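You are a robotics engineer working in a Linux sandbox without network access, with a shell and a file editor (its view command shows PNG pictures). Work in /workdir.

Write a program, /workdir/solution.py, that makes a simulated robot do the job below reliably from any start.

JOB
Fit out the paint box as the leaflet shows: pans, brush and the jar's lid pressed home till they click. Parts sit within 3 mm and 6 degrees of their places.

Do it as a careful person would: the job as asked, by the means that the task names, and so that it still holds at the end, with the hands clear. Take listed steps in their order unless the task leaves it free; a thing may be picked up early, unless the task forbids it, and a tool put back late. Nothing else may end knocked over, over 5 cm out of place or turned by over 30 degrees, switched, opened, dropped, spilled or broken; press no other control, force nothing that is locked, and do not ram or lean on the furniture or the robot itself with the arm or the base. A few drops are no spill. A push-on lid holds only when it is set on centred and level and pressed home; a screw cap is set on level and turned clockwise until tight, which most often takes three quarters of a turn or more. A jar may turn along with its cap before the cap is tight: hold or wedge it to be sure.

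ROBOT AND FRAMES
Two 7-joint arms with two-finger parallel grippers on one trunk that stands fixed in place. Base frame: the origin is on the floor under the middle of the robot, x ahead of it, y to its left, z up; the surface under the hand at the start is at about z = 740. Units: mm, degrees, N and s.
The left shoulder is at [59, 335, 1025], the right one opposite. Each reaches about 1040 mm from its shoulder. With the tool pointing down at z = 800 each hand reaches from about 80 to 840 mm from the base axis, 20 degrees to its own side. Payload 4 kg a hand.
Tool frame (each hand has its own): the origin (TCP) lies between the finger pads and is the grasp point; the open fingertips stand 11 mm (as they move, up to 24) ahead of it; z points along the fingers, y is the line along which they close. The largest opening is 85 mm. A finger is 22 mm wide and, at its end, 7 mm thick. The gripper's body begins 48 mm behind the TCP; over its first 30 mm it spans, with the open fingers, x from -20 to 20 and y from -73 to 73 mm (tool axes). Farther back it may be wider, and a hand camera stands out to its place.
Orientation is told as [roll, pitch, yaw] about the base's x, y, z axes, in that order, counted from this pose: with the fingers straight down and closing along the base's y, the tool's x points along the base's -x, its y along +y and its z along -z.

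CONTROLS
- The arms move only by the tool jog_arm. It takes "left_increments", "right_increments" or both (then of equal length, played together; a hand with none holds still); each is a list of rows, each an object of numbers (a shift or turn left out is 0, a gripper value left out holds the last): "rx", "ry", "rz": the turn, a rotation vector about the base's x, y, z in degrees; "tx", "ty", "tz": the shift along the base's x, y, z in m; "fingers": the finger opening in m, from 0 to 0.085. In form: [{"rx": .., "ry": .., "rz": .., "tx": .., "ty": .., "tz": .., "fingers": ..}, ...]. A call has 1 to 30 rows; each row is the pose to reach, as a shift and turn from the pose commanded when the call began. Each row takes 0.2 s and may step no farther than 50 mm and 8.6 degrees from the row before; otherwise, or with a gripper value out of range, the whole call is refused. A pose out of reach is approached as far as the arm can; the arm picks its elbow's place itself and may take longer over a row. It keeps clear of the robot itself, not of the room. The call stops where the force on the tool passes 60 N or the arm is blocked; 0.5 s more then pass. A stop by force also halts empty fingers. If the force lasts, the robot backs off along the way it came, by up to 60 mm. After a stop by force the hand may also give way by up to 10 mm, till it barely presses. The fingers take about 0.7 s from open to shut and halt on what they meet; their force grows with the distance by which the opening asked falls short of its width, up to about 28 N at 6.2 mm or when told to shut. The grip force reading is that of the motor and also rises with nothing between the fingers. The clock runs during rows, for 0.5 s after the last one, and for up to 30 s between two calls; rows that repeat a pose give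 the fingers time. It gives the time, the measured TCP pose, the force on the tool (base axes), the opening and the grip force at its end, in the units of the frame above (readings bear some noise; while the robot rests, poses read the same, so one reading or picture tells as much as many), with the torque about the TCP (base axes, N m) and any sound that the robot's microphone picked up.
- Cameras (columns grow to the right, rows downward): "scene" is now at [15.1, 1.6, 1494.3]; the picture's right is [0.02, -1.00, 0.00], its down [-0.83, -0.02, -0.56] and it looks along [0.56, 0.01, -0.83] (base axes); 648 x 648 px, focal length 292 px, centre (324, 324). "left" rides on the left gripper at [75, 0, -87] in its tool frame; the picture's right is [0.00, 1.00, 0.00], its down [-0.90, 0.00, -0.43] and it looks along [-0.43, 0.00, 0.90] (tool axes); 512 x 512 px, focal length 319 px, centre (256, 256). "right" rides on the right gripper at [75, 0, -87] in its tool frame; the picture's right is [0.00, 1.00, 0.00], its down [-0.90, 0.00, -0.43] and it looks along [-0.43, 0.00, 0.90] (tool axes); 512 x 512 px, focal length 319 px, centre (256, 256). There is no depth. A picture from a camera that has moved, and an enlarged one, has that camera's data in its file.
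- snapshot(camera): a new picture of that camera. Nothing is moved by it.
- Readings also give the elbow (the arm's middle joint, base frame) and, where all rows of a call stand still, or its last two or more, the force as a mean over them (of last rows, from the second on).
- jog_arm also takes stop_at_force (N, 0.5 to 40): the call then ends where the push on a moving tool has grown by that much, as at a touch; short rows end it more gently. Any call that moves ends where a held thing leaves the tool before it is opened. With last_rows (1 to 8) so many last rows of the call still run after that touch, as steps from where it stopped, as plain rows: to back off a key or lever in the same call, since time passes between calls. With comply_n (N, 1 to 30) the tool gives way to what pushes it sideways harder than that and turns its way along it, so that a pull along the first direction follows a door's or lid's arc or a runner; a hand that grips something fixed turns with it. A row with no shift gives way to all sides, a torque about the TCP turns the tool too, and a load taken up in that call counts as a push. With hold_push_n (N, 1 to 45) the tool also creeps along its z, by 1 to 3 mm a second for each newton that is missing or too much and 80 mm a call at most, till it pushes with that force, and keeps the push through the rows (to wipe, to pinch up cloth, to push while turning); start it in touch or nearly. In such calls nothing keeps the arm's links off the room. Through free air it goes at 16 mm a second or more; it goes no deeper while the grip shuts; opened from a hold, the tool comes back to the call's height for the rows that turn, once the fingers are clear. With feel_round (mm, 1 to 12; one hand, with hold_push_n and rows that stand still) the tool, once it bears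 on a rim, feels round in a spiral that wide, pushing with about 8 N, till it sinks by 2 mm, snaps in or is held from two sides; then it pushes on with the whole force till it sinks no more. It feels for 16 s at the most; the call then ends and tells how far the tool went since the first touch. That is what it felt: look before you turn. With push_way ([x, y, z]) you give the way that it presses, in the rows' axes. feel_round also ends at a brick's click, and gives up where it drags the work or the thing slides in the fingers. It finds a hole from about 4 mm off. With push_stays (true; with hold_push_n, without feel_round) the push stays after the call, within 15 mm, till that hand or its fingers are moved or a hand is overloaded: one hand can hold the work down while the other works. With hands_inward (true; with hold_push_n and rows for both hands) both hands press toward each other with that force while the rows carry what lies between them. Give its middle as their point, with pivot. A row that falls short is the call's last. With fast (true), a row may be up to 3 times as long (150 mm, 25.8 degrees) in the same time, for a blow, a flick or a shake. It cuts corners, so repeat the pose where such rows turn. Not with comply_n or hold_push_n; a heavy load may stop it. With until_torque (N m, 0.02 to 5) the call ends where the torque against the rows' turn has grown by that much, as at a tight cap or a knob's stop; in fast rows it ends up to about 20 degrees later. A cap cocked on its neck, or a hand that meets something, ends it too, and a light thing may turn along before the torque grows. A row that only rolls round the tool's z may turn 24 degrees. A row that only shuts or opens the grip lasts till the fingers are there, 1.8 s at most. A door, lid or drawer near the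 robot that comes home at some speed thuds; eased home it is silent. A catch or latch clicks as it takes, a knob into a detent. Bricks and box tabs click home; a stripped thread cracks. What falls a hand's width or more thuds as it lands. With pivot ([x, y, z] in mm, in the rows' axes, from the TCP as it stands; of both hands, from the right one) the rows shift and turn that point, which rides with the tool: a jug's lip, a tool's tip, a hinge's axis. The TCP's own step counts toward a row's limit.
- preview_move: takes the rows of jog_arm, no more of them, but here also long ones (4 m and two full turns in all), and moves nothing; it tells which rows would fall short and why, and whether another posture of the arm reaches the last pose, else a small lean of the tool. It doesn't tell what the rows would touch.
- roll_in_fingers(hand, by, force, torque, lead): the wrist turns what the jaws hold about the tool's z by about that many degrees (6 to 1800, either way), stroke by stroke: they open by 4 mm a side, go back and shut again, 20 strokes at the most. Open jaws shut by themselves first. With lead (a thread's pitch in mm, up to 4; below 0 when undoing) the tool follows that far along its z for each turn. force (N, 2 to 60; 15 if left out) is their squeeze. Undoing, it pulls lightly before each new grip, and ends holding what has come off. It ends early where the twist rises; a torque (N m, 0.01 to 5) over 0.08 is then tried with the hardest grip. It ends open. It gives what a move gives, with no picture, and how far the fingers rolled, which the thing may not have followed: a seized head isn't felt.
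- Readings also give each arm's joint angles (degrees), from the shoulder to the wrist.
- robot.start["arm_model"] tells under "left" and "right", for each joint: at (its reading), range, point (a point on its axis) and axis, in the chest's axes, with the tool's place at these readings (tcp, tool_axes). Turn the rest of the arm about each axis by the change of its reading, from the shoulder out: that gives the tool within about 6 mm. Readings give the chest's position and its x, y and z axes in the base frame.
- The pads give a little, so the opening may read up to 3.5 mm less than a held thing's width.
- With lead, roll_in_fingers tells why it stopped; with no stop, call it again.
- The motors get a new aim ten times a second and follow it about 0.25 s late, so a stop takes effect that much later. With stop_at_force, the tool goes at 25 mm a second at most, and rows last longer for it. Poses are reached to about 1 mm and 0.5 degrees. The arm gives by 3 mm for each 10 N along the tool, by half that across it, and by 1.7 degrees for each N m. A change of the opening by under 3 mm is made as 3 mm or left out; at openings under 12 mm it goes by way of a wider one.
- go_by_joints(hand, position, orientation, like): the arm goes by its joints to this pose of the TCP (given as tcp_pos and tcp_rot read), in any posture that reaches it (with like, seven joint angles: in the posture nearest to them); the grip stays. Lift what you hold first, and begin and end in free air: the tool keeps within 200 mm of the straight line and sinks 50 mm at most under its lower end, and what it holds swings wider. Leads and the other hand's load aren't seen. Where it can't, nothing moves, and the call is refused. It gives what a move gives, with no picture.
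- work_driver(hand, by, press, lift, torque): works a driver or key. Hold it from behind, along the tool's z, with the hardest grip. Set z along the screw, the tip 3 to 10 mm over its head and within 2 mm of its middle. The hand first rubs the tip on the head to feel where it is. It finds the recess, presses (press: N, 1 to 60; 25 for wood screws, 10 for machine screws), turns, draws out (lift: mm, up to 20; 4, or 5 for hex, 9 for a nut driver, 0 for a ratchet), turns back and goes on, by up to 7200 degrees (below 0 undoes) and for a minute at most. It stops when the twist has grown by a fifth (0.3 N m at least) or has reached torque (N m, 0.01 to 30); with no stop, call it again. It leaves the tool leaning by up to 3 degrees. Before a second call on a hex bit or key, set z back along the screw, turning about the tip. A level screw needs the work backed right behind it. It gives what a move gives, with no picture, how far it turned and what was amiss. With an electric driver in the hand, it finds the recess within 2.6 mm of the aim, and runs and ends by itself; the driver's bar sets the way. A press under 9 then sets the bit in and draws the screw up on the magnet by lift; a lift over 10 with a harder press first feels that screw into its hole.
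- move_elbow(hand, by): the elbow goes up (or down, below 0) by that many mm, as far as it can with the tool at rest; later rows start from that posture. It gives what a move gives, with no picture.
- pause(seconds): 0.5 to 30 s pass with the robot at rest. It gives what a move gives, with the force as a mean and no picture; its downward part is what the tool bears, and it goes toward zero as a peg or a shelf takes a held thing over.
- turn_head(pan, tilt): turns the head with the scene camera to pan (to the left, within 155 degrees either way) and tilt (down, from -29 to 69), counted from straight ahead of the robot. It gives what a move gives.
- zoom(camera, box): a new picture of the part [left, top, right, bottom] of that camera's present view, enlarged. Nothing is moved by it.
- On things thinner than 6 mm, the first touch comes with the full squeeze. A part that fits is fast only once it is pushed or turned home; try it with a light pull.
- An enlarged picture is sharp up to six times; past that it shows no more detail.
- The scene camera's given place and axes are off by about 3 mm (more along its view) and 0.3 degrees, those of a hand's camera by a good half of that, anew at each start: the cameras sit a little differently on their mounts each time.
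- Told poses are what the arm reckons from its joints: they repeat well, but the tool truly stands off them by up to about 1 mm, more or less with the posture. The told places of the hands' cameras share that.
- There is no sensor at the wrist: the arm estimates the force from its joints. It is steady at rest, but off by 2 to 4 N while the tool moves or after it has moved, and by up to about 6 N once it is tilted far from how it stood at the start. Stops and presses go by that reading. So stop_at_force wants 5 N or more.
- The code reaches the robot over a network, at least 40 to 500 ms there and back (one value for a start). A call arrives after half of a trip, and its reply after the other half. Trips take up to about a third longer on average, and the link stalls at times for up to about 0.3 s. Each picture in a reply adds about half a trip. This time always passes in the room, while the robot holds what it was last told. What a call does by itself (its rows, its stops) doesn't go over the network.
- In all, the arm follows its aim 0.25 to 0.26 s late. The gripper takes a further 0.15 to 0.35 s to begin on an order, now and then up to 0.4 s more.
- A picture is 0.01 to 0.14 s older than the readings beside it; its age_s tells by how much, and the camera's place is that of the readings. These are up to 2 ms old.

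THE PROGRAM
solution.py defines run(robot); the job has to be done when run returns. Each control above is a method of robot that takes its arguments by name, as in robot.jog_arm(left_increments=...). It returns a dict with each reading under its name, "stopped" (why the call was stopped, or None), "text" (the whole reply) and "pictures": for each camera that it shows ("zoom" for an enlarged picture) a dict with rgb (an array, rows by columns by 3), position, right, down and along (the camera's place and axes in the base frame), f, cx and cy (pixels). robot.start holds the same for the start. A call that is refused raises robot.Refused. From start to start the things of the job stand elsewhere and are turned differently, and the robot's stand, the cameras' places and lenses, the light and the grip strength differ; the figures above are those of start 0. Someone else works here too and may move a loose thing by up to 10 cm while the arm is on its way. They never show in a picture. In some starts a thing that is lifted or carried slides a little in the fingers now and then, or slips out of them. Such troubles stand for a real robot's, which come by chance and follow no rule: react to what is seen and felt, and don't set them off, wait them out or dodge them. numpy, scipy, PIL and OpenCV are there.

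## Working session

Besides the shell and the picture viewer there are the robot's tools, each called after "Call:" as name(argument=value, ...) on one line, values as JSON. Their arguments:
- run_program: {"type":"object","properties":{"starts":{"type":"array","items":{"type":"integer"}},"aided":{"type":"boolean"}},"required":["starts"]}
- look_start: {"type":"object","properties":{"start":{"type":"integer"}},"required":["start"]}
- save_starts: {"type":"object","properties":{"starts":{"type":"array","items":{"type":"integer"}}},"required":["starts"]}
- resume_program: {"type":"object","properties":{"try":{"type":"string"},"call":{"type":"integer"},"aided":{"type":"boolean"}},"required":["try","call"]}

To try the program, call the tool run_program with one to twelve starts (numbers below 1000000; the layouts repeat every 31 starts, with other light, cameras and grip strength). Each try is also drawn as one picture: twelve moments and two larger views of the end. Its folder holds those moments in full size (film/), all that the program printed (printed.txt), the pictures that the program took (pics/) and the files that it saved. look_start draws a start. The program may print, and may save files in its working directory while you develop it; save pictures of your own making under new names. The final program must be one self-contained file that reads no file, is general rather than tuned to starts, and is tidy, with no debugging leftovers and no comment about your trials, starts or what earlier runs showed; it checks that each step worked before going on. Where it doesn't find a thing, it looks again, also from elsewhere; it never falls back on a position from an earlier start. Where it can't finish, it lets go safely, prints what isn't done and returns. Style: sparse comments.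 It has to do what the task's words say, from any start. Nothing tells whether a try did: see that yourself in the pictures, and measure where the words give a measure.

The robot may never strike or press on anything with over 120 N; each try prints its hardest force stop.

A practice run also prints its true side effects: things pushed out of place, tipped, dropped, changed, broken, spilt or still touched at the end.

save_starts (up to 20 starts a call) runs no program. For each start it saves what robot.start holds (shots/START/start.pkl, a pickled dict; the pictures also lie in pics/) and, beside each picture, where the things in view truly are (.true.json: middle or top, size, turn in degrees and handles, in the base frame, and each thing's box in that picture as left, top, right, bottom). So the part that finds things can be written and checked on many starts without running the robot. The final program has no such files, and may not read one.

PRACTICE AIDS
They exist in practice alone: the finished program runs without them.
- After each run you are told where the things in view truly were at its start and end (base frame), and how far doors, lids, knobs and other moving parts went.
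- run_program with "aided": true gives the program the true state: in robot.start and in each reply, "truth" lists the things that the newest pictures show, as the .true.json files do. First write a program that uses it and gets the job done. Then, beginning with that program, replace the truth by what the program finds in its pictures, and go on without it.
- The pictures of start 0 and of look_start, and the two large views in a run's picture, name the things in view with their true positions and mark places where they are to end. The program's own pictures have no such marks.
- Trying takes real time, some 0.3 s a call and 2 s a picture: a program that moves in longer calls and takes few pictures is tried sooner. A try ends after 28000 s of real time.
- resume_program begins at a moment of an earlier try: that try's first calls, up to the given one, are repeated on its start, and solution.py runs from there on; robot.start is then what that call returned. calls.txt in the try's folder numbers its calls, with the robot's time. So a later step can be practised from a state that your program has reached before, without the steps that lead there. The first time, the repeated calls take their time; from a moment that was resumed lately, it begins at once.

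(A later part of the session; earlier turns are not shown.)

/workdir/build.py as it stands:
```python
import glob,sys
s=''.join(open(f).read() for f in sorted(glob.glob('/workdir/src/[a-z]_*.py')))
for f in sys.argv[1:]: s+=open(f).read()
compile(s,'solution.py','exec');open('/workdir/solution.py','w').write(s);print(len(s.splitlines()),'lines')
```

```bash
cd /workdir; cat src/e_*.py; sed -n 1,300p src/f_*.py
```

```text
# ---------------------------------------------------------------- the robot

# A hand's frame: origin at the TCP, z back along the fingers, y the way they close, the camera towards -x.
UPPER_ARM, FOREARM, WRIST = 420.8, 314.4, 309.5
REACH = 724.0
PAD = 11.0
HAND_CAMERA = cuboid((-92, -45), (-24, 24), (72, 115))


def fingertip(opening):
    return 11 + 57.15 * (math.sqrt(1 - (opening / 114.3 - 0.0932) ** 2) - 0.7598)


def hand_solids(opening):
    tip, half = -fingertip(opening), opening / 2
    solids = [cuboid((-20, 20), (-73, 73), (48, 78)), cuboid((-45, 45), (-50, 50), (78, 200))]
    for s in (-1, 1):
        solids += [cuboid((-PAD, PAD), (s * half, s * (half + 8)), (tip, tip + 20)),
                   cuboid((-14, 14), (s * half, s * (half + 17)), (tip + 20, tip + 38)),
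                   cuboid((-20, 20), (s * half, s * (half + 31)), (tip + 38, 48))]
    return solids


@cache
def hand_points(opening):
    return np.concatenate([solid.skin(5 if solid.low[2] < -5 else 20) for solid in hand_solids(opening) + [HAND_CAMERA]])


@dataclass
class Grip:
    pose: np.ndarray  # of the hand in the part's frame
    width: float
    cost: float = 0.0
    fits_box: bool = False


@cache
def grips(kind, depth=1.0, aside=0.0):
    """The ways to hold a kind of part, with the hand leaning about the line along which it closes.

    depth is the share of the usual dip, aside the share of the way from the part's middle to its end.
    """
    found, dip = [], depth * kind.dip
    for across, width in enumerate(kind.widths):
        for yaw, lean in itertools.product(range(0, 360, np.clip(kind.symmetry, 30, 180)), range(-32, 33, 4)):
            slope = math.tan(math.radians(abs(lean)))
            if dip < 9 * slope:
                continue
            # The patch where pad and part overlap is centred on the point of the grip.
            length = min(2 * PAD, dip / (slope + 1e-9))
            rest = dip - length * slope
            side, corner = math.copysign(1, lean), length * (dip + 2 * rest) / (3 * (dip + rest))
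            along = turn(z=90 * (1 - across)) @ shift(aside * kind.solids[0].high[1 - across])
            pose = (along @ turn(z=yaw) @ shift(side * corner, 0, -dip) @ turn(y=lean)
                    @ shift(-side * PAD, 0, fingertip(width)))
            for skew in kind.skews:
                upper_tip = shift(-np.sign(skew) * width / 2, 0, -dip)
                found.append(Grip(upper_tip @ turn(y=skew) @ inv(upper_tip) @ pose, width,
                                  abs(lean) / 2 + 1.5 * abs(skew), not across and not skew and abs(lean) <= 20))
    return found


def rolling_hand(half_width, half_height, grip_width):
    """The hand, about a block's middle, that can roll it a quarter turn about x with its fingertips off the ground."""
    tips = shift(0, max(9.8 - half_width, -7), max(9.8 - half_height, -7))
    return tips @ turn(z=90) @ turn(y=45) @ shift(z=fingertip(grip_width))


class Link:
    """The robot's controls and its newest readings."""

    def __init__(self, robot):
        self.robot, self.readings = robot, dict(robot.start)
        self.latched = False  # the part in work was heard to click home
        self.loosened = False  # another one was heard to come loose

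    def call(self, control, **arguments):
        try:
            reply = getattr(self.robot, control)(**arguments)
        except self.robot.Refused as why:
            raise Trouble(f"{control} was refused: {why}") from None
        self.readings.update(reply)
        heard = str(reply.get("heard"))
        self.loosened |= "pop" in heard and not self.latched
        self.latched = "snap" in heard or "click" in heard or (self.latched and "pop" not in heard)
        return reply


class Camera:
    def __init__(self, link, name):
        self.link, self.name, self.mount, self.white = link, name, np.eye(4), 1.0
        self.whole = View(link.robot.start["pictures"][name])

    def snapshot(self):
        self.whole = View(self.link.call("snapshot", camera=self.name)["pictures"][self.name], self.mount, self.white)
        return self.whole

    def zoom(self, points):
        """An enlarged picture that holds these points, as they would show in the last whole one."""
        pixels, full = self.whole.project(points), len(self.whole.rgb)
        size = int(np.clip(np.ptp(pixels, axis=0).max(), full / 5, full))
        left, top = (int(u) for u in ((pixels.min(0) + pixels.max(0) - size) / 2).clip(0, full - size))
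        reply = self.link.call("zoom", camera=self.name, box=[left, top, left + size, top + size])
        return View(reply["pictures"]["zoom"], self.mount, self.white)


class Arm:
    def __init__(self, link, side):
        self.link, self.side, self.sign = link, side, 1 if side == "left" else -1
        self.shoulder = np.add(link.readings["chest position"], (59, self.sign * 335, 0))
        self.rest = shift(420, self.sign * 500, 950) @ turn(z=self.sign * 90)
        self.camera = Camera(link, side)
        self.lens = inv(self.pose) @ self.camera.whole.told
        self.held, self.load = None, None  # the part in the fingers and its pose in the hand

    def reading(self, name):
        return self.link.readings[f"{self.side}_{name}"]

    @property
    def pose(self):
        pose = shift(*self.reading("tcp_pos"))
        pose[:3, :3] = Rotation.from_euler("xyz", self.reading("tcp_rot"), degrees=True).as_matrix()
        return pose

    def solids(self):
        return [solid.moved(self.pose) for solid in hand_solids(self.reading("opening") + 2)]

    def zoom(self, points):
        return self.camera.zoom(apply(self.camera.whole.told @ inv(self.pose @ self.lens), points))

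    def yaw(self, pose):
        """A pose's yaw, counted the way round that the last joint can turn."""
        return self.sign * ((self.sign * yaw_of(pose) + 40) % 360 - 40)

    def strain(self, pose, reach=REACH):
        """How near the arm is to its limits at a pose; infinite beyond them."""
        wrist = pose[:3, 3] + WRIST * pose[:3, 2] - self.shoulder
        length = norm(wrist)
        roll = self.sign * (self.yaw(pose) - math.degrees(math.atan2(wrist[1], wrist[0])))
        bend = math.acos(np.clip((length ** 2 + FOREARM ** 2 - UPPER_ARM ** 2) / (2 * length * FOREARM), -1, 1))
        pitch = math.degrees(math.acos(-pose[:3, 2] @ wrist / length) - bend)
        if not (300 < length < reach and 15 < roll < 260 and pitch < 110 and pose[2, 2] > 0.7):
            return math.inf
        return max(0, length - 700) / 4 + max(0, abs(roll - 135) - 80) / 8

    def aimed(self, point, yaw, height):
        """A pose over a point, leaning towards the shoulder as far as it must to reach."""
        way = point[:2] - self.shoulder[:2]
        axis = np.array([way[1], -way[0]]) / norm(way)
        for lean in range(0, 44, 4):
            pose = shift(*point) @ turn(*(lean * axis)) @ turn(z=yaw) @ shift(z=height)
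            if self.strain(pose, REACH - 10) < math.inf:
                return pose
        raise Trouble(f"the {self.side} hand can't look there")

    def between(self, start, goal, step):
        """Poses from start to goal, at most step mm and 7 degrees apart."""
        a, b = (np.r_[untwist(p @ turn(z=-self.yaw(p))), self.yaw(p)] for p in (start, goal))
        count = math.ceil(max(norm((b - a)[:3]) / step, (norm((b - a)[3:6]) + abs(b[6] - a[6])) / 7, 1))
        return [twist(v[:6]) @ turn(z=v[6]) for v in np.linspace(a, b, count + 1)[1:]]

    def jog(self, poses, opening=None, **options):
        start, rows = self.pose, []
        for pose in poses:
            step = np.r_[(pose - start)[:3, 3] / 1000, untwist(pose @ inv(start))[3:]]
            rows.append(dict(zip(("tx", "ty", "tz", "rx", "ry", "rz"), step.tolist())))
            if opening is not None:
                rows[-1]["fingers"] = opening / 1000
        reply = self.link.call("jog_arm", **{f"{self.side}_increments": rows}, **options)
        if self.held and (self.reading("opening") < min(self.held.kind.widths) - 4.5
                          or "left the tool" in str(reply["stopped"])):
            self.held.pose, self.held.astray, self.held = self.pose @ self.load, True, None
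            raise Trouble("the part slipped out of the fingers")
        return reply["stopped"]

    def move(self, *goals, opening=None):
        """Goes through free air by way of these poses."""
        poses = []
        for start, goal in zip((self.pose, *goals), goals):
            poses += self.between(start, goal, 35) + [goal]
        for first in range(0, len(poses) - 1, 22):
            some = poses[:-1][first:first + 22]
            stopped = self.jog(some, opening)
            if stopped or norm((self.pose - some[-1])[:3, 3]) > 12:
                raise Trouble(f"the {self.side} arm didn't get there ({stopped or 'out of reach'})")

    def feel(self, goal, force, step=1.5):
        """Goes towards a pose till the push has grown by force; tells whether it met something."""
        step = max(step, norm((goal - self.pose)[:3, 3]) / 28)
        if self.jog(self.between(self.pose, goal, step), stop_at_force=force):
            return True
        short = (self.pose - goal)[:3, 3]
        if norm(short) > 2:
            self.jog([shift(*short) @ self.pose])  # rows count from the aim, so this eases the push
        return norm(short) > 2

    def fingers(self, opening):
        self.jog([self.pose], opening)

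    def straighten(self):
        """Takes the resting pose, in the posture that the reach checks assume."""
        self.link.call("go_by_joints", hand=self.side, position=self.rest[:3, 3].tolist(),
                       orientation=[0, 0, self.sign * 90], like=[-40, 20, -20, 103, 8, 59, 107])


# ---------------------------------------------------------------- the job

TABLE = cuboid((-1000, 2000), (-2000, 2000), (0, TABLE_Z))
STANDOFF = 45.0


def alike(kind, pose):
    """The poses in which a part looks as it does in this one."""
    return [pose @ turn(z=a) for a in np.arange(0, 360, kind.symmetry)]


def around(pose, kind, margin):
    more = np.array([margin, margin, 2])
    return np.concatenate([Solid(pose, solid.low - more, solid.high + more).skin(500) for solid in kind.solids])


@dataclass
class Pick:
    arm: Arm
    grip: Grip
    opening: float
    spot: np.ndarray = None  # where the part is set down to be taken anew; None if it goes straight home


class Job:
    def __init__(self, robot):
        self.link = Link(robot)
        self.arms = [Arm(self.link, "left"), Arm(self.link, "right")]
        self.scene = Camera(self.link, "scene")
        self.berth = None  # where the box stands, give or take its play
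        self.box, self.leaflet, self.parts = None, None, []

    # ------------------------------------------------------------ what stands where

    def fixtures(self):
        solids = BOX_SOLIDS + [BOX_LEDGE] + CORNER_STOPS + BRUSH_RESTS
        return [solid.moved(self.berth) for solid in solids] + [LEAFLET.moved(self.leaflet)]

    def ground(self):
        return [TABLE.moved(shift(z=-3)), BOARD.moved(self.berth @ shift(z=-3))]

    def others(self, part):
        return [solid for other in self.parts if other is not part for solid in other.solids()]

    def neighbours(self, part):
        return [solid for other in self.parts if other is not part and other.seated for solid in other.solids()]

    def obstacles(self, part):
        return self.ground() + self.fixtures() + self.others(part)

    def blockers(self, part):
        """What may hide a part, or pass for it."""
        solids = [LEAFLET.moved(self.leaflet)] + [solid for arm in self.arms for solid in arm.solids()]
        if part.kind is LID or part.tipped:
            solids += [solid for other in self.parts if other.hue is None and other.name != part.name
                       for solid in other.solids()]
        return solids

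    def miss(self, part, pose):
        """How far a pose is from the part's home, as a twist there."""
        home = self.box @ part.home
        return min((untwist(inv(home) @ same) for same in alike(part.kind, pose)), key=lambda v: abs(v[5]))

    def in_place(self, part, proud):
        miss = self.miss(part, part.pose)
        return (not part.tipped and norm(miss[:2]) < 2.5 and -2.5 < miss[2] < proud
                and abs(miss[5]) < 4 and norm(miss[3:5]) < 3 * proud)

    # ------------------------------------------------------------ moving about

    def travel(self, arm, goal, opening=None):
        """Goes to a pose by a clear way; a load stays low and goes round tall things, so that it can't fall far."""
        points = hand_points(5 * math.ceil(max(opening or 0, arm.reading("opening")) / 5))
        if arm.held:
            points = np.concatenate([points] + [solid.skin(6) for solid in arm.held.solids(arm.load)])
        solids, start = self.obstacles(arm.held), arm.pose

        def raised(pose, height):
            return shift(z=max(0, BOARD_Z + height - apply(pose, points)[:, 2].min())) @ pose

        ways = itertools.product((0, 70, 120, 170), (28, 36, 45, 55, 70, 100, 140))
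        for lane, height in sorted(ways, key=lambda way: way[1 if arm.held else 0]):
            route = [raised(start, height), raised(goal, height)]
            if lane:
                route[1:1] = [shift(x=min(0, self.berth[0, 3] - lane - pose[0, 3])) @ pose for pose in route]
            poses = [pose for a, b in zip(route, route[1:]) for pose in arm.between(a, b, 10)]
            if all(arm.strain(pose, REACH + 14) < math.inf and clearance(apply(pose, points), solids, 9) > 8
                   for pose in poses):
                via = [pose for pose in route if norm(pose - start) > 1 and norm(pose - goal) > 1]
                arm.move(*via, goal, opening=opening)
                return
        raise Trouble(f"the {arm.side} hand finds no clear way")

    def park(self, arm):
        if norm((arm.pose - arm.rest)[:3, 3]) > 20:
            self.travel(arm, arm.rest, 85)

    def use(self, arm):
        self.park(self.arms[1 - self.arms.index(arm)])

    # ------------------------------------------------------------ looking

    def begin(self):
        for arm in self.arms:
            arm.straighten()
        for tilt in (48, 40, 56):
            with suppress(NotSeen):
                self.link.call("turn_head", pan=0, tilt=tilt)
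                self.scene.snapshot()
                view = self.scene.zoom([(660, -380, BOARD_Z), (660, 380, BOARD_Z)])
                self.box = find_box(view, (630, 0))
                self.scene.white = white_of(view, self.box)
                view = self.scene.zoom(apply(self.box, [(160, -290, 0), (160, 290, 0), (300, 0, 270)]))
                self.leaflet, hues = read_leaflet(view, self.box)
                break
        else:
            raise NotSeen("the box or its leaflet isn't found")
        rough = self.box
        self.berth = shift(*rough[:2, 3], BOARD_Z) @ turn(z=yaw_of(rough))
        for arm in self.arms:
            self.calibrate(arm)
        error = shift(*(self.box - rough)[:2, 3])
        self.scene.mount = inv(view.told) @ error @ view.told
        self.leaflet = error @ self.leaflet
        self.parts = parts_in_order(hues)
        self.survey()

    def calibrate(self, arm):
        """Finds the hand camera's mounting error and colour cast from views of the box."""
        self.use(arm)
        for yaws in ((30, 170), (60, 150), (45, 110, 180)):
            with suppress(NotSeen):
                sightings = []
                for yaw in yaws:
                    point = apply(self.box, (30 * math.cos(math.radians(yaw)), 50 * arm.sign, 0))
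                    self.travel(arm, arm.aimed(point, yaw * arm.sign, 120), 85)
                    view = arm.camera.snapshot()
                    seen, _ = fit_box(view, self.box, arm.solids(), 15)
                    sightings.append((view, fit_box(view, seen, arm.solids(), 4)[0]))
                white = white_of(*sightings[0])
                arm.camera.mount, self.box = mount_from(sightings)
                arm.camera.white, self.berth = white, self.box
                return
        raise NotSeen(f"the {arm.side} camera doesn't find the box")

    def spot(self, view, part, middle, reach):
        """Where a part shows by its colour; a white one doesn't show so in the white box."""
        box = [BOX_SOLIDS[0].moved(self.box @ shift(z=part.kind.height - 3))] if part.white else []
        return find_part(view, part, middle, reach, self.blockers(part) + box)

    def sightings(self, view, part, middle, reach):
        """Copies of a part as it seems to lie in a picture, the likelier first."""
        kinds = PAN_LIES if part.astray and part.kind in PAN_LIES else [part.kind]
        trials = [replace(part, kind=kind) for kind in kinds]
        for trial in trials:
            with suppress(NotSeen):
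                yield replace(trial, pose=self.spot(view, trial, middle, reach)[0])
        for trial in trials:
            if trial.white:
                with suppress(NotSeen):
                    yield replace(trial, pose=find_outline(view, trial, middle, min(reach, 200), self.blockers(trial)))

    def survey(self):
        """Looks for all loose parts with the head camera."""
        for arm in self.arms:
            self.park(arm)
        views = [(self.scene.zoom([(630, y - 360, BOARD_Z), (630, y + 360, BOARD_Z)]), (630, y)) for y in (-290, 290)]
        for part in self.parts:
            if not part.seated:
                part.kind, found = PAN if part.tipped else part.kind, []
                for view, middle in views:
                    with suppress(NotSeen):
                        found.append(self.spot(view, part, middle, 450))
                part.pose = max(found, key=lambda item: item[1], default=[None])[0]

    def look_over(self, arm, part, point, yaw, height):
        """Looks for a part from above a point, and notes the parts that lie near it."""
        self.travel(arm, arm.aimed(point, yaw, height))
        view = arm.camera.snapshot()
        for seen in self.sightings(view, part, point[:2], 30 + height):
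            if seen.tipped:
                seen.pose, share = fit_closely(arm.zoom(around(seen.pose, seen.kind, 14)), seen, seen.pose, arm.solids())
            if not seen.tipped or share > 0.75:
                break
        else:
            raise NotSeen(f"{part.name} isn't seen")
        part.kind, part.pose = seen.kind, seen.pose
        for other in self.parts:
            if other is not part and not other.seated and other.pose is not None and apart(other.pose, part.pose) < 100:
                with suppress(NotSeen):
                    other.pose, _ = self.spot(view, other, other.pose[:2, 3], 100)

    def locate(self, part):
        """Finds a part with a hand camera, where it was last seen or else anywhere; gives that arm."""
        for again in (False, True):
            if again or part.pose is None:
                self.survey()
            if part.pose is None:
                break
            point, (arm, yaw) = part.pose[:3, 3], self.viewpoint(part)
            self.use(arm)
            for height in (130, 220):
                with suppress(NotSeen):
                    self.look_over(arm, part, point, yaw, height)
                    return arm
                yaw = arm.sign * (60 if abs(yaw) > 110 else 150)
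        part.astray = True
        for arm, x, y in itertools.product(self.arms, (480, 700), (80, 300, 520)):
            self.use(arm)
            with suppress(NotSeen):
                self.look_over(arm, part, np.array([x, arm.sign * y, BOARD_Z]), arm.sign * 100, 220)
                return arm
        raise Lost(f"{part.name} isn't found")

    def viewpoint(self, part):
        if not part.tipped and (pick := self.straight_home(part, part.pose, self.obstacles(part))):
            return pick.arm, pick.arm.yaw(part.pose @ pick.grip.pose)
        arm = self.arms[int(part.pose[1, 3] < 0)]
        return arm, arm.sign * 90

    def look_closely(self, arm, part):
        view, blockers = arm.zoom(around(part.pose, part.kind, 14)), arm.solids() + self.neighbours(part)
        fits = []
        for trial in itertools.chain([part], self.sightings(view, part, part.pose[:2, 3], 100)):
            fits.append((*fit_closely(view, trial, trial.pose, blockers), trial.kind))
            if fits[-1][1] > 0.7:
                break
        pose, share, kind = max(fits, key=lambda fit: fit[1])
        if share < 0.6:
            raise NotSeen(f"{part.name} isn't where it was")
        part.kind, part.pose = kind, min(alike(kind, pose), key=lambda same: norm(same - part.pose))
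        miss = self.miss(part, pose)
        if part.kind is BRUSH and abs(miss[0]) < 3 and 2.5 < abs(miss[1]) < 45 and miss[2] < 0 and abs(miss[5]) < 3:
            part.pose = self.box @ part.home @ shift(y=miss[1])  # its clips tell its height better than a picture
        part.clicked = self.link.latched
        part.seated = self.in_place(part, 2) and (part.clicked or not part.kind.clicks)

    def look_at_load(self, arm):
        view = arm.zoom(around(arm.pose @ arm.load, arm.held.kind, 10))
        load, _ = fit_held(view, arm.held, arm.pose, arm.load, arm.solids())
        if norm(untwist(inv(arm.load) @ load) / (1, 1, 1.5, 2, 2, 2)) > 1.3:
            arm.load = load

    def look_at_box(self, arm):
        contents = [part for part in self.parts if part.seated]
        blockers = arm.solids() + [solid for part in self.parts if not part.seated
                                   for solid in part.solids(arm.pose @ arm.load if part is arm.held else None)]
        with suppress(NotSeen):  # its stops hold it within about a millimetre
            self.box, _ = fit_box(arm.camera.snapshot(), self.berth, blockers, 3, (1.5, 1.5, 0.3, 0.1, 0.1, 0.3), contents)
        for part in contents:
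            part.pose = self.box @ part.home

    def inspect(self):
        """Looks into the box with the head camera; what doesn't show at home no longer counts as seated."""
        for arm in self.arms:
            self.park(arm)
        view = self.scene.zoom(apply(self.berth, [(0, -160, 0), (0, 160, 0)]))
        contents = [part for part in self.parts if part.seated]
        box, _ = fit_box(view, self.berth, (), 6, (4, 4, 0.3, 0.1, 0.1, 0.5), contents)
        for part in reversed(contents):
            if part.kind is JAR and any(other.kind is LID and other.seated for other in contents):
                continue  # hidden by the lid that it bears
            pose, share = best_fit(view, part, [box @ part.home], self.neighbours(part), (3, 3, 0.5, 1, 1, 3))
            part.seated = share > 0.5 and apart(pose, box @ part.home) < 3

    # ------------------------------------------------------------ choosing a grip

    def picks(self, pose, choices):
        """The grips that each arm can reach on a part at a pose, easiest first."""
        found = []
        for arm, grip in itertools.product(self.arms, choices):
            hand = pose @ grip.pose
            cost = arm.strain(hand) + arm.strain(hand @ shift(z=STANDOFF), REACH + 10) / 4 + grip.cost
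            if cost < math.inf:
                cost += min(norm((hand @ shift(z=STANDOFF) - arm.pose)[:3] * (30, 30, 30, 1)) / 8, 4)
                found.append((cost + tilt_of(hand) / 8, arm, grip))
        return sorted(found, key=lambda item: item[0])

    def opening_for(self, hand, grip, solids):
        """The widest opening with which the fingers pass round a part, if there is one."""
        for room, least in ((16, 2), (10, 2), (6, 0.7)):
            points = hand_points(grip.width + room)
            if all(clearance(apply(hand @ shift(z=z), points), solids, 4) > least for z in (0, 15, 30)):
                return grip.width + room

    def homeward(self, part, arm, load, reach=REACH + 8):
        """The easiest pose of the hand that puts a part home, and its cost."""
        hands = [home @ inv(load) for home in alike(part.kind, self.box @ part.home)]
        costs = [arm.strain(hand, reach) + abs(arm.yaw(hand) - arm.sign * 90) / 20 for hand in hands]
        return hands[int(np.argmin(costs))], min(costs)

    def straight_home(self, part, pose, solids):
        ranked = [(cost + self.homeward(part, arm, inv(grip.pose), REACH)[1], arm, grip)
                  for cost, arm, grip in self.picks(pose, [grip for grip in grips(part.kind) if grip.fits_box])]
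        for cost, arm, grip in sorted(ranked, key=lambda item: item[0])[:50]:
            if cost < math.inf and (opening := self.opening_for(pose @ grip.pose, grip, solids)):
                return Pick(arm, grip, opening)
```

```bash
cd /workdir; sed -n 300,620p src/f_*.py; cat dbg.py; cat drop2.py
```

```text
    def for_rolling(self, part, pose, solids):
        """The pick with which a tipped part can be rolled upright on open ground."""
        kind, found = part.kind, []
        skin = np.concatenate([solid.skin(10) for solid in part.solids(pose)])
        if tilt_of(pose) > 9 or clearance(skin, self.fixtures() + self.others(part)) < 12:
            return None
        wide, high = kind.solids[0].high[1], kind.height / 2
        hand = rolling_hand(wide, high, kind.widths[0])
        for arm, same in itertools.product(self.arms, alike(kind, level(pose))):
            hands = [same @ shift(z=rise - high) @ turn(x=angle) @ hand
                     for angle, rise in ((0, 0), (45, 8), (90, wide - high))]
            cost = sum(arm.strain(each @ shift(z=z), REACH + z / 4) for each in hands for z in (0, STANDOFF))
            if cost < 20:
                found.append((cost + norm((hands[0] - arm.pose)[:3]) / 200, arm, hands))
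        for _, arm, hands in sorted(found, key=lambda item: item[0]):
            grip = Grip(inv(pose) @ hands[0], kind.widths[0])
            if opening := min(self.opening_for(each, grip, solids) or 0 for each in hands):
                return Pick(arm, grip, opening)

    def direct(self, part, pose, solids):
        """The pick that takes a part on from a pose with no change of grip."""
        return (self.for_rolling if part.tipped else self.straight_home)(part, pose, solids)

    def free_spots(self, part):
        """Level poses with room round them, on the board before the box or else on the table."""
        box, rows = self.berth, ((-128, BOARD_Z), (-260, TABLE_Z))
        for (x, z), y, yaw in itertools.product(rows, (0, 50, -50, 100, -100, 150, -150, 220, -220), (0, 90, 45, -45)):
            spot = shift(*apply(box, (x, y - box[1, 3], 0))[:2], z + part.kind.height) @ turn(z=yaw_of(box) + yaw)
            points = np.concatenate([solid.skin(10) for solid in part.solids(spot)])
            if clearance(points, self.fixtures() + self.others(part), 25) > 22:
                yield spot

    def by_way_of(self, part, arm, grip, spots, solids):
        for spot in spots:
            hand = spot @ grip.pose
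            if arm.strain(hand) < 6 and self.opening_for(hand, grip, solids):
                return spot

    def plan(self, part):
        """How to pick a part up, or None if no grip is free."""
        solids = self.obstacles(part)
        if pick := self.direct(part, part.pose, solids):
            return pick
        spots = list(itertools.islice((spot for free in self.free_spots(part) for spot in (free, free @ turn(z=180))
                                       if self.direct(part, spot, solids)), 12))
        for aside, depth in itertools.product((0, 0.3, -0.3, 0.6, -0.6), (1, 0.55)):
            for _, arm, grip in self.picks(part.pose, grips(part.kind, depth, aside))[:40]:
                if opening := self.opening_for(part.pose @ grip.pose, grip, solids):
                    if (spot := self.by_way_of(part, arm, grip, spots, solids)) is not None:
                        return Pick(arm, grip, opening, spot)

    def fingertips_on(self, part, pose, arm, solids):
        """The arm and the pose with which shut fingertips reach a part's top at a pose, leaning as little as they can."""
        top = level(pose) @ shift(z=max(solid.high[2] for solid in part.kind.solids))
        for lean, arm, yaw in itertools.product(sorted(range(-40, 41, 8), key=abs), (arm, *self.arms), (90, -90, 0, 180)):
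            hand = top @ turn(z=yaw) @ turn(y=lean) @ shift(-np.sign(lean) * PAD, 0, fingertip(0))
            if arm.strain(hand) < 8 and clearance(apply(hand, hand_points(0)), solids, 4) > -1:
                return arm, hand
        raise Trouble(f"{part.name} can't be reached")

    # ------------------------------------------------------------ handling

    def approach(self, part):
        """Looks at a part from just above it, till the hand stands ready to take it; gives the arm and the pick."""
        arm = self.locate(part)
        pick = self.plan(part)
        for _ in range(4):
            if pick:
                arm = pick.arm
                self.use(arm)
                self.travel(arm, part.pose @ pick.grip.pose @ shift(z=STANDOFF), pick.opening)
            else:
                self.travel(arm, arm.aimed(part.pose[:3, 3], arm.yaw(arm.pose), 75), 85)
            self.look_closely(arm, part)
            if part.seated or not (pick := self.plan(part)):
                return arm, None
            off = untwist(inv(part.pose @ pick.grip.pose @ shift(z=STANDOFF)) @ arm.pose)
            if pick.arm is arm and norm(off[:3]) < 25 and norm(off[3:]) < 25:
                return arm, pick
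        raise Trouble(f"no steady grip on {part.name} is found")

    def take(self, part, pick):
        arm, hand = pick.arm, part.pose @ pick.grip.pose
        deeper = 5 if part.kind is BRUSH else 0  # so thin that the fingertips must find what it lies on
        arm.move(hand @ shift(z=STANDOFF - 10), opening=pick.opening)
        met = arm.feel(hand @ shift(z=-deeper), 10, 4)
        high = (inv(hand) @ arm.pose)[2, 3]
        if high > 1.7 + deeper / 3:
            raise Trouble(f"the fingers met something above {part.name}")
        if met and deeper:
            hand = hand @ shift(z=high)
        elif abs(high) > 0.5:
            arm.move(hand)
        arm.fingers(0)
        if not -3.5 < arm.reading("opening") - pick.grip.width < 2.5:
            arm.fingers(pick.opening)
            raise Trouble(f"{part.name} isn't between the fingers as it should be")
        off = untwist(inv(arm.pose) @ hand) * (1, 0, 1, 0, 1, 0)
        arm.held, arm.load = part, twist(off) @ inv(pick.grip.pose)
        part.pressed, part.astray = False, part.tipped

    def way_out(self, part):
        """A level shift that brings a part to where it can be gripped."""
        solids, things = self.obstacles(part), self.fixtures() + self.others(part)
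        skin = np.concatenate([solid.skin(5) for solid in part.kind.solids])
        flat = level(part.pose)
        flat[2, 3] = BOARD_Z + part.kind.height
        least = min(clearance(apply(shift(z=2) @ part.pose, skin), things, 2), 0) - 0.5
        for length, angle in itertools.product((12, 24, 40, 60), sorted(range(0, 360, 30), key=lambda a: abs(a - 180))):
            way = apply(turn(z=angle), (length, 0, 0))
            if all(clearance(apply(shift(*way * t) @ shift(z=2) @ part.pose, skin), things, 2) > least
                   for t in (0.25, 0.5, 0.75, 1)):
                on_board = clearance(apply(shift(*way) @ flat, skin), things, 2) > 0
                goal = shift(*way) @ (flat if on_board else part.pose)
                if any(self.opening_for(goal @ grip.pose, grip, solids)
                       for _, _, grip in self.picks(goal, grips(part.kind))[:8]):
                    return way
        raise Trouble(f"{part.name} can't be gripped or slid free")

    def push_along(self, arm, part, way):
        steps = (way * -length / norm(way) - (0, 0, part.kind.dip + 2) for length in itertools.count(0, 2))
        behind = next(step for step in steps if clearance(part.pose[None, :3, 3] + step, part.solids()) > 13)
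        arm, hand = self.fingertips_on(part, shift(*behind) @ part.pose, arm, self.obstacles(part) + part.solids())
        self.use(arm)
        self.travel(arm, shift(z=25) @ hand, 0)
        if arm.feel(hand, 6):
            raise Trouble(f"the fingertips don't get behind {part.name}")
        arm.feel(shift(*way * (1 + 14 / norm(way))) @ hand, 15, 3)
        return arm

    def drag_along(self, arm, part, way):
        arm, hand = self.fingertips_on(part, part.pose, arm, self.others(part))
        self.use(arm)
        self.travel(arm, shift(z=22) @ hand, 0)
        if not arm.feel(shift(z=-12) @ hand, 5):
            raise Trouble(f"the fingertips don't meet {part.name}")
        goal = shift(*way * (1 + 8 / norm(way))) @ arm.pose
        arm.jog(arm.between(arm.pose, goal, 4), hold_push_n=6, push_way=[0, 0, -1])
        return arm

    def slide(self, arm, part):
        """Shifts a part that can't be gripped, with the fingertips behind it or else on top of it."""
        way = self.way_out(part)
        try:
            arm = self.push_along(arm, part, way)
        except Trouble:
            arm = self.drag_along(arm, part, way)
        part.pose = shift(*way) @ part.pose
        arm.move(shift(z=STANDOFF) @ arm.pose)
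        arm.fingers(60)

    def let_go(self, arm, room):
        part, arm.held = arm.held, None
        part.pose = arm.pose @ arm.load
        arm.fingers(arm.reading("opening") + room)
        arm.move(arm.pose @ shift(z=15), arm.pose @ shift(z=STANDOFF))

    def set_down(self, arm, spot):
        self.travel(arm, shift(z=28) @ spot @ inv(arm.load))
        if not arm.held.tipped:
            with suppress(NotSeen):
                self.look_at_load(arm)
        hand = spot @ inv(arm.load)
        arm.move(shift(z=6) @ hand)
        arm.feel(shift(z=-9) @ hand, 6)
        self.let_go(arm, 10)

    def stand_up(self, arm, part):
        """Rolls a held pan that has tipped over upright, in quarter turns with a new grip for each."""
        kind, width = part.kind, part.kind.widths[0]
        wide, high = kind.solids[0].high[1], kind.height / 2
        middle = shift(*part.pose[:3, 3]) @ shift(z=-high) @ turn(z=yaw_of(arm.pose) - 90)
        for quarter in range(kind.quarters):
            hand = rolling_hand(wide, high, width)
            if quarter:
                arm.fingers(width + 10)
                arm.move(middle @ shift(z=4) @ turn(x=45) @ hand, middle @ hand)
                arm.fingers(0)
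            raised = middle @ shift(z=math.hypot(wide, high) - high + 6)
            arm.move(*[raised @ turn(x=angle) @ hand for angle in (0, 30, 60, 90)])
            middle, wide, high = middle @ shift(z=wide - high), high, wide
            arm.feel(middle @ shift(z=-8) @ turn(x=90) @ hand, 5)
        self.let_go(arm, 10)
        part.kind, part.pose = PAN, middle @ shift(z=high)

    def insert(self, arm, part):
        kind = part.kind

        def caught():
            return (arm.pose - hand)[2, 3] > kind.sink - 2.5 and not self.link.latched

        self.travel(arm, shift(z=kind.sink + 18) @ self.homeward(part, arm, arm.load)[0])
        self.look_at_box(arm)
        self.look_at_load(arm)
        hand, cost = self.homeward(part, arm, arm.load)
        if cost == math.inf:
            raise Trouble(f"{part.name} has slid too far in the fingers")
        arm.move(shift(z=kind.sink + 3) @ hand)
        if not arm.feel(shift(z=-9) @ hand, 7):
            raise Trouble(f"{part.name} meets nothing at its place")
        if caught():
            arm.jog([arm.pose] * 5, hold_push_n=12, feel_round=3, push_way=[0, 0, -1])
        if caught():
            raise Trouble(f"{part.name} doesn't go into its place")
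        if kind.clicks and not self.link.latched:
            arm.feel(shift(z=-26) @ arm.pose, 22)
        self.let_go(arm, 4.5 if kind in (DISH, BRUSH) else 8)
        self.check(arm, part)
        self.press_home(arm, part)

    def check(self, arm, part):
        self.look_at_box(arm)
        if self.in_place(part, part.kind.sink):
            part.pose = self.box @ part.home
        self.look_closely(arm, part)

    def wants_pressing(self, part):
        return part.kind.clicks and not part.seated and self.in_place(part, part.kind.sink)

    def press(self, arm, part):
        """Pushes on a part in its place with the fingertips; gives the arm that did it."""
        arm, hand = self.fingertips_on(part, self.box @ part.home, arm, self.others(part))
        self.use(arm)
        self.travel(arm, shift(z=part.kind.sink + 12) @ hand, 0)
        arm.feel(shift(z=-35) @ hand, 32)
        arm.move(shift(z=10) @ hand, hand @ shift(z=STANDOFF - 8))
        arm.fingers(60)
        part.pressed = True
        return arm

    def press_home(self, arm, part):
        for _ in range(3):
            if self.wants_pressing(part):
                arm = self.press(arm, part)
                self.check(arm, part)

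    def advance(self, part):
        arm, pick = self.approach(part)
        if self.wants_pressing(part) and not part.pressed:
            self.press_home(arm, part)
        elif pick:
            self.take(part, pick)
            if pick.spot is not None:
                self.set_down(arm, pick.spot)
            elif part.tipped:
                self.stand_up(arm, part)
            else:
                self.insert(arm, part)
        elif not part.seated:
            self.slide(arm, part)

    def recover(self):
        """Draws the hands back and puts down what they hold."""
        for arm in self.arms:
            if arm.held:
                spots = (spot for spot in self.free_spots(arm.held) if arm.strain(spot @ inv(arm.load)) < math.inf)
                if (spot := next(spots, None)) is not None:
                    self.set_down(arm, spot)
                else:
                    arm.feel(shift(z=-90) @ arm.pose, 6)
                    self.let_go(arm, 10)
            elif arm.pose[2, 3] < BOARD_Z + 80:
                arm.move(arm.pose @ shift(z=STANDOFF))

    def fit_in(self, part):
        self.link.latched = part.clicked
        for _ in range(8):
            if part.seated:
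                return
            try:
                self.advance(part)
            except Lost:
                raise
            except Trouble as why:
                print(f"{part.name}: {why}")
                with suppress(Trouble):
                    self.recover()
        if not part.seated:
            raise Trouble(f"{part.name} can't be fitted")

    def fit_all(self):
        for part in self.parts:
            self.fit_in(part)
        if self.link.loosened:
            for part in self.parts:
                if part.kind.clicks:
                    self.press(self.arms[0], part)
            self.link.loosened = False

    def undone(self):
        return [part.name for part in self.parts if not part.seated] if self.parts else ["all the parts"]


def run(robot):
    job = Job(robot)
    for last in (False, False, True):
        try:
            if not job.parts:
                job.begin()
            job.fit_all()
        except Trouble as why:
            print(why)
        with suppress(Trouble):
            job.recover()
            if job.parts and not last:
                job.inspect()
        if not job.undone():
            break
    for arm in job.arms:
        with suppress(Trouble):
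            job.park(arm)
    print("Not done: " + ", ".join(job.undone()) if job.undone() else "The paint box is fitted out.")


# ---- debug hooks (not part of the final file)
import pickle as _pk, time as _tm, traceback as _tb
np.set_printoptions(precision=2, suppress=True, linewidth=200)
_LOG = open("log.txt", "w", buffering=1); _N = [0]; _J = []; _REC = []
def _log(*a): print(*a, file=_LOG)
_call = Link.call
def _dcall(self, control, **k):
    r = _call(self, control, **k); _N[0] += 1
    if control == "jog_arm":
        h = "left" if "left_increments" in k else "right"; o = {a: b for a, b in k.items() if "incr" not in a}
        extra = [l.replace('tool went since the first touch','')[:120] for l in r["text"].split("\n") if not l.startswith(("left_", "right_", "chest", "head", "t:", h + " joints", "stopped"))]
        _log(f"  #{_N[0]} t{r['t']:.0f} {h[0]} n{len(k[h + '_increments'])}", o or "", r[h + "_tcp_pos"], r[h + "_tcp_rot"], "F", r[h + "_force"], "op", r[h + "_opening"], str(r["stopped"]).split("): ")[-1][:24] if r["stopped"] else "", extra or "")
    elif control == "go_by_joints": _log(f"  #{_N[0]}", control, r[k["hand"] + "_joint angles"], r[k["hand"] + "_tcp_pos"], r["stopped"])
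    else: _log(f"  #{_N[0]}", control, k, r.get("heard") or "")
    return r
Link.call = _dcall
def _truth(part, pose):
    T = _J[0].link.readings.get("truth") or []
    nm = {"brush": "travel brush", "jar": "water jar", "lid": "jar lid", "mixing dish": "mixing dish"}.get(part.name, "paint pan")
    c = apply(pose, [0, 0, -part.kind.height / 2 if part.tipped else {"brush": 0, "jar": -8.5}.get(part.name, -part.kind.height / 2)])
    T = [t for t in T if t["name"] == nm]
    if not T: return ""
    t = min(T, key=lambda t: norm(c - t["centre"])); return f"truth {t['centre']} y{t['yaw']} t{t['tilt']} err {c - t['centre']}"
def _new(): return not _REC or _REC[-1][0] != _N[0]
def _wrapf(name, show):
    f = globals()[name]
    def g(*a, **k):
        t0 = _tm.time()
        try: r = f(*a, **k)
        except Trouble as e:
            _log(" ", name, "!!", e); _new() and len(_REC) < 300 and _REC.append((_N[0], name, tuple(replace(x) if isinstance(x, Part) else x for x in a), None, _J[0].link.readings.get("truth"))); raise
        _log(" ", name, show(a, r), f"{_tm.time() - t0:.1f}s")
        if name in ("fit_held", "fit_closely", "find_part") and len(_REC) < 300 and (name != "find_part" or len(a[0].rgb) < 600) and _new(): _REC.append((_N[0], name, tuple(replace(x) if isinstance(x, Part) else x for x in a), r, _J[0].link.readings.get("truth")))
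        return r
    globals()[name] = g
_wrapf("fit_box", lambda a, r: (untwist(r[0]), round(float(r[1]), 2)))
def _nm(p): return p.name + (f" T{p.kind.height:.0f}" if p.tipped else "")
_wrapf("find_part", lambda a, r: f"{_nm(a[1])} {untwist(r[0])} s{r[1]:.2f}")
_wrapf("fit_closely", lambda a, r: f"{_nm(a[1])} {None if r[0] is None else untwist(r[0])} q{r[1]:.2f} " + (_truth(a[1], r[0]) if r[0] is not None else ""))
_wrapf("fit_held", lambda a, r: f"{a[1].name} slip {untwist(r[0] @ inv(a[3]))} q{r[1]:.2f} " + _truth(a[1], a[2] @ r[0]))
_wrapf("find_outline", lambda a, r: f"{_nm(a[1])} {untwist(r)}")
_bf = best_fit
def best_fit(view, part, g, b, sigma):
    r = _bf(view, part, g, b, sigma)
    if tuple(sigma) == (3, 3, 0.5, 1, 1, 3): _log("  insp", part.name, r[0] is not None and untwist(inv(g[0]) @ r[0]), round(float(r[1]), 2))
    return r
_wrapf("mount_from", lambda a, r: (untwist(r[0]), untwist(r[1])))
def _wrapm(name, show=None):
    f = getattr(Job, name)
    def g(self, *a, **k):
        if not _J: _J.append(self)
        if not show: _log(name, [getattr(x, "name", getattr(x, "side", "")) for x in a])
        t0 = _tm.time()
        try: r = f(self, *a, **k)
        except Trouble as e: _log(" ", name, "!!", e); raise
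        if show: _log(" ", name, show(self, a, r), f"{_tm.time() - t0:.1f}s")
        return r
    setattr(Job, name, g)
for _n in ("begin", "survey", "approach", "take", "insert", "set_down", "recover", "push_along", "drag_along", "press", "inspect", "stand_up"): _wrapm(_n)
_wrapm("plan", lambda s, a, r: r and f"{r.arm.side} lean {r.grip.cost*2} tcp {r.grip.pose[:3,3]} w{r.grip.width} op{r.opening} yaw {r.arm.yaw(a[0].pose @ r.grip.pose):.0f} spot {None if r.spot is None else untwist(r.spot)[[0, 1, 5]]}")
_wrapm("way_out", lambda s, a, r: r)
_wrapm("fingertips_on", lambda s, a, r: (r[0].side, untwist(r[1])))
_wrapm("check", lambda s, a, r: f"{a[1].name} {s.miss(a[1], a[1].pose)} {a[1].seated}")
_run = run
def run(robot):
    try: _run(robot)
    except Exception: _tb.print_exc(); _log(_tb.format_exc()); print(_tb.format_exc()[-1500:])
    _seen = {}
    def view(x): return dict(view=1, rgb=np.uint8((x.rgb * 0.8).clip(0, 255)), told=x.told, pose=x.pose, f=x.f, centre=x.centre)
    def plain(x):
        if isinstance(x, View): return _seen.setdefault(id(x), None) or _seen.__setitem__(id(x), view(x)) or _seen[id(x)]
        if 0: return dict(view=1, rgb=np.float16(x.rgb) if 0 else np.uint8((x.rgb * 0.8).clip(0, 255)), told=x.told, pose=x.pose, f=x.f, centre=x.centre)
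        if isinstance(x, Part): return dict(part=x.name, hue=x.hue, height=x.kind.height, tipped=bool(x.tipped))
        if isinstance(x, Solid): return dict(solid=(x.pose, x.low, x.high))
        if isinstance(x, (list, tuple)): return [plain(y) for y in x]
        return x
    _pk.dump(plain(_REC), open("rec.pkl", "wb"))
    print("calls", _N[0], "t", _J[0].link.readings["t"] if _J else 0)


# ---- practice only: let the dish, the jar and the lid fall several times on their way
import random as _rd
_count = {}; _insert = Job.insert; _jog = Arm.jog; _want = [None]; _R = _rd.Random(); DROPS = 4
def _dinsert(self, arm, part):
    _want[0] = part if _count.get(part.name, 0) < DROPS else None
    try: return _insert(self, arm, part)
    finally: _want[0] = None
def _djog(self, poses, opening=None, **o):
    part, J = _want[0], _J[0] if _J else None
    if part is not None and self.held is part and not o and len(poses) > 2:
        n = _count[part.name] = _count.get(part.name, 0) + 1; _want[0] = None
        k = max(1, min(len(poses) - 2, int(len(poses) * _R.uniform(0.15, 0.3 + 0.2 * n))))
        start, rows = self.pose, []
        for i, pose in enumerate(poses[:k + 2]):
            step = np.r_[(pose - start)[:3, 3] / 1000, untwist(pose @ inv(start))[3:]]
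            rows.append(dict(zip(("tx", "ty", "tz", "rx", "ry", "rz"), step.tolist())))
            if i >= k: rows[-1]["fingers"] = (self.reading("opening") + 14) / 1000
        self.link.call("jog_arm", **{f"{self.side}_increments": rows})
        self.link.call("snapshot", camera="scene")
        nm = {"jar": "water jar", "lid": "jar lid"}.get(part.name, part.name)
        T = [(t["centre"], t["tilt"]) for t in self.link.readings.get("truth") or [] if t["name"] == nm]
        _log("DROP", part.name, apply(inv(J.box), (self.pose @ self.load)[:3, 3]).round(), T)
        self.held.pose, self.held.astray, self.held = self.pose @ self.load, True, None
        raise Trouble("test drop")
    return _jog(self, poses, opening, **o)
Job.insert, Arm.jog = _dinsert, _djog
_locate = Job.locate
def _dlocate(self, part):
    nm = {"jar": "water jar", "lid": "jar lid"}.get(part.name, part.name)
    self.link.call("snapshot", camera="scene")
    if any(t["name"] == nm and t["tilt"] > 60 for t in self.link.readings.get("truth") or []): raise Lost("tipped over")
    return _locate(self, part)
Job.locate = _dlocate
def _dall(self):
    _R.seed(int(abs(self.scene.whole.eye[0]) * 1000) + 1)
    self.parts = self.parts[8:] + self.parts[:8]
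    for part in self.parts[:4]:
        if part.kind is BRUSH: _count[part.name] = DROPS
        for _ in range(2):
            try: self.fit_in(part); break
            except Lost as e: _log("GAVE UP", part.name, e); break
            except Trouble as e: _log("GAVE UP", part.name, e)
    self.parts = [p for p in self.parts if p.seated]
Job.fit_all = _dall
```

```bash
cd /workdir; export OMP_NUM_THREADS=1; cp -r src src_032; python3 build.py dbg.py; cat sm.sh; cat ends.py
```

```text
1601 lines
#!/bin/bash
for r in "$@"; do echo == $r; grep -E "^(DROP|take|stand_up|set_down|insert|drag_along|push_along|press|survey|TIP|GAVE)|!!|  check" runs/$r/log.txt | grep -v "find_part !!\|find_outline !!\|fit_box !!" | sed -E 's/ \[.*(True|False).*/ \1/; s/ \[.*//; s/^ +//' | tr '\n' ';' | sed 's/take;set_down/T+down/g; s/take;stand_up/T+up/g; s/take;insert/T+in/g; s/check \([a-z 0-9]*\) True/OK \1\n/g'; done
import sys,glob
from PIL import Image, ImageDraw
run=sys.argv[1]; ds=sorted(glob.glob(f'runs/{run}_start*'))
W,H=420,250; cols=3; rows=(len(ds)+cols-1)//cols
im=Image.new('RGB',(W*cols,H*rows))
for i,d in enumerate(ds):
    p=sorted(glob.glob(d+'/pics/*_zoom.png'))[-1]; a=Image.open(p); w,h=a.size
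    a=a.crop((0,int(h*0.2),w,int(h*0.8))).resize((W,H)); ImageDraw.Draw(a).text((4,4),d.split('start')[1],fill=(255,255,0)); im.paste(a,(i%cols*W,i//cols*H))
im.save('v/ends.png')
```

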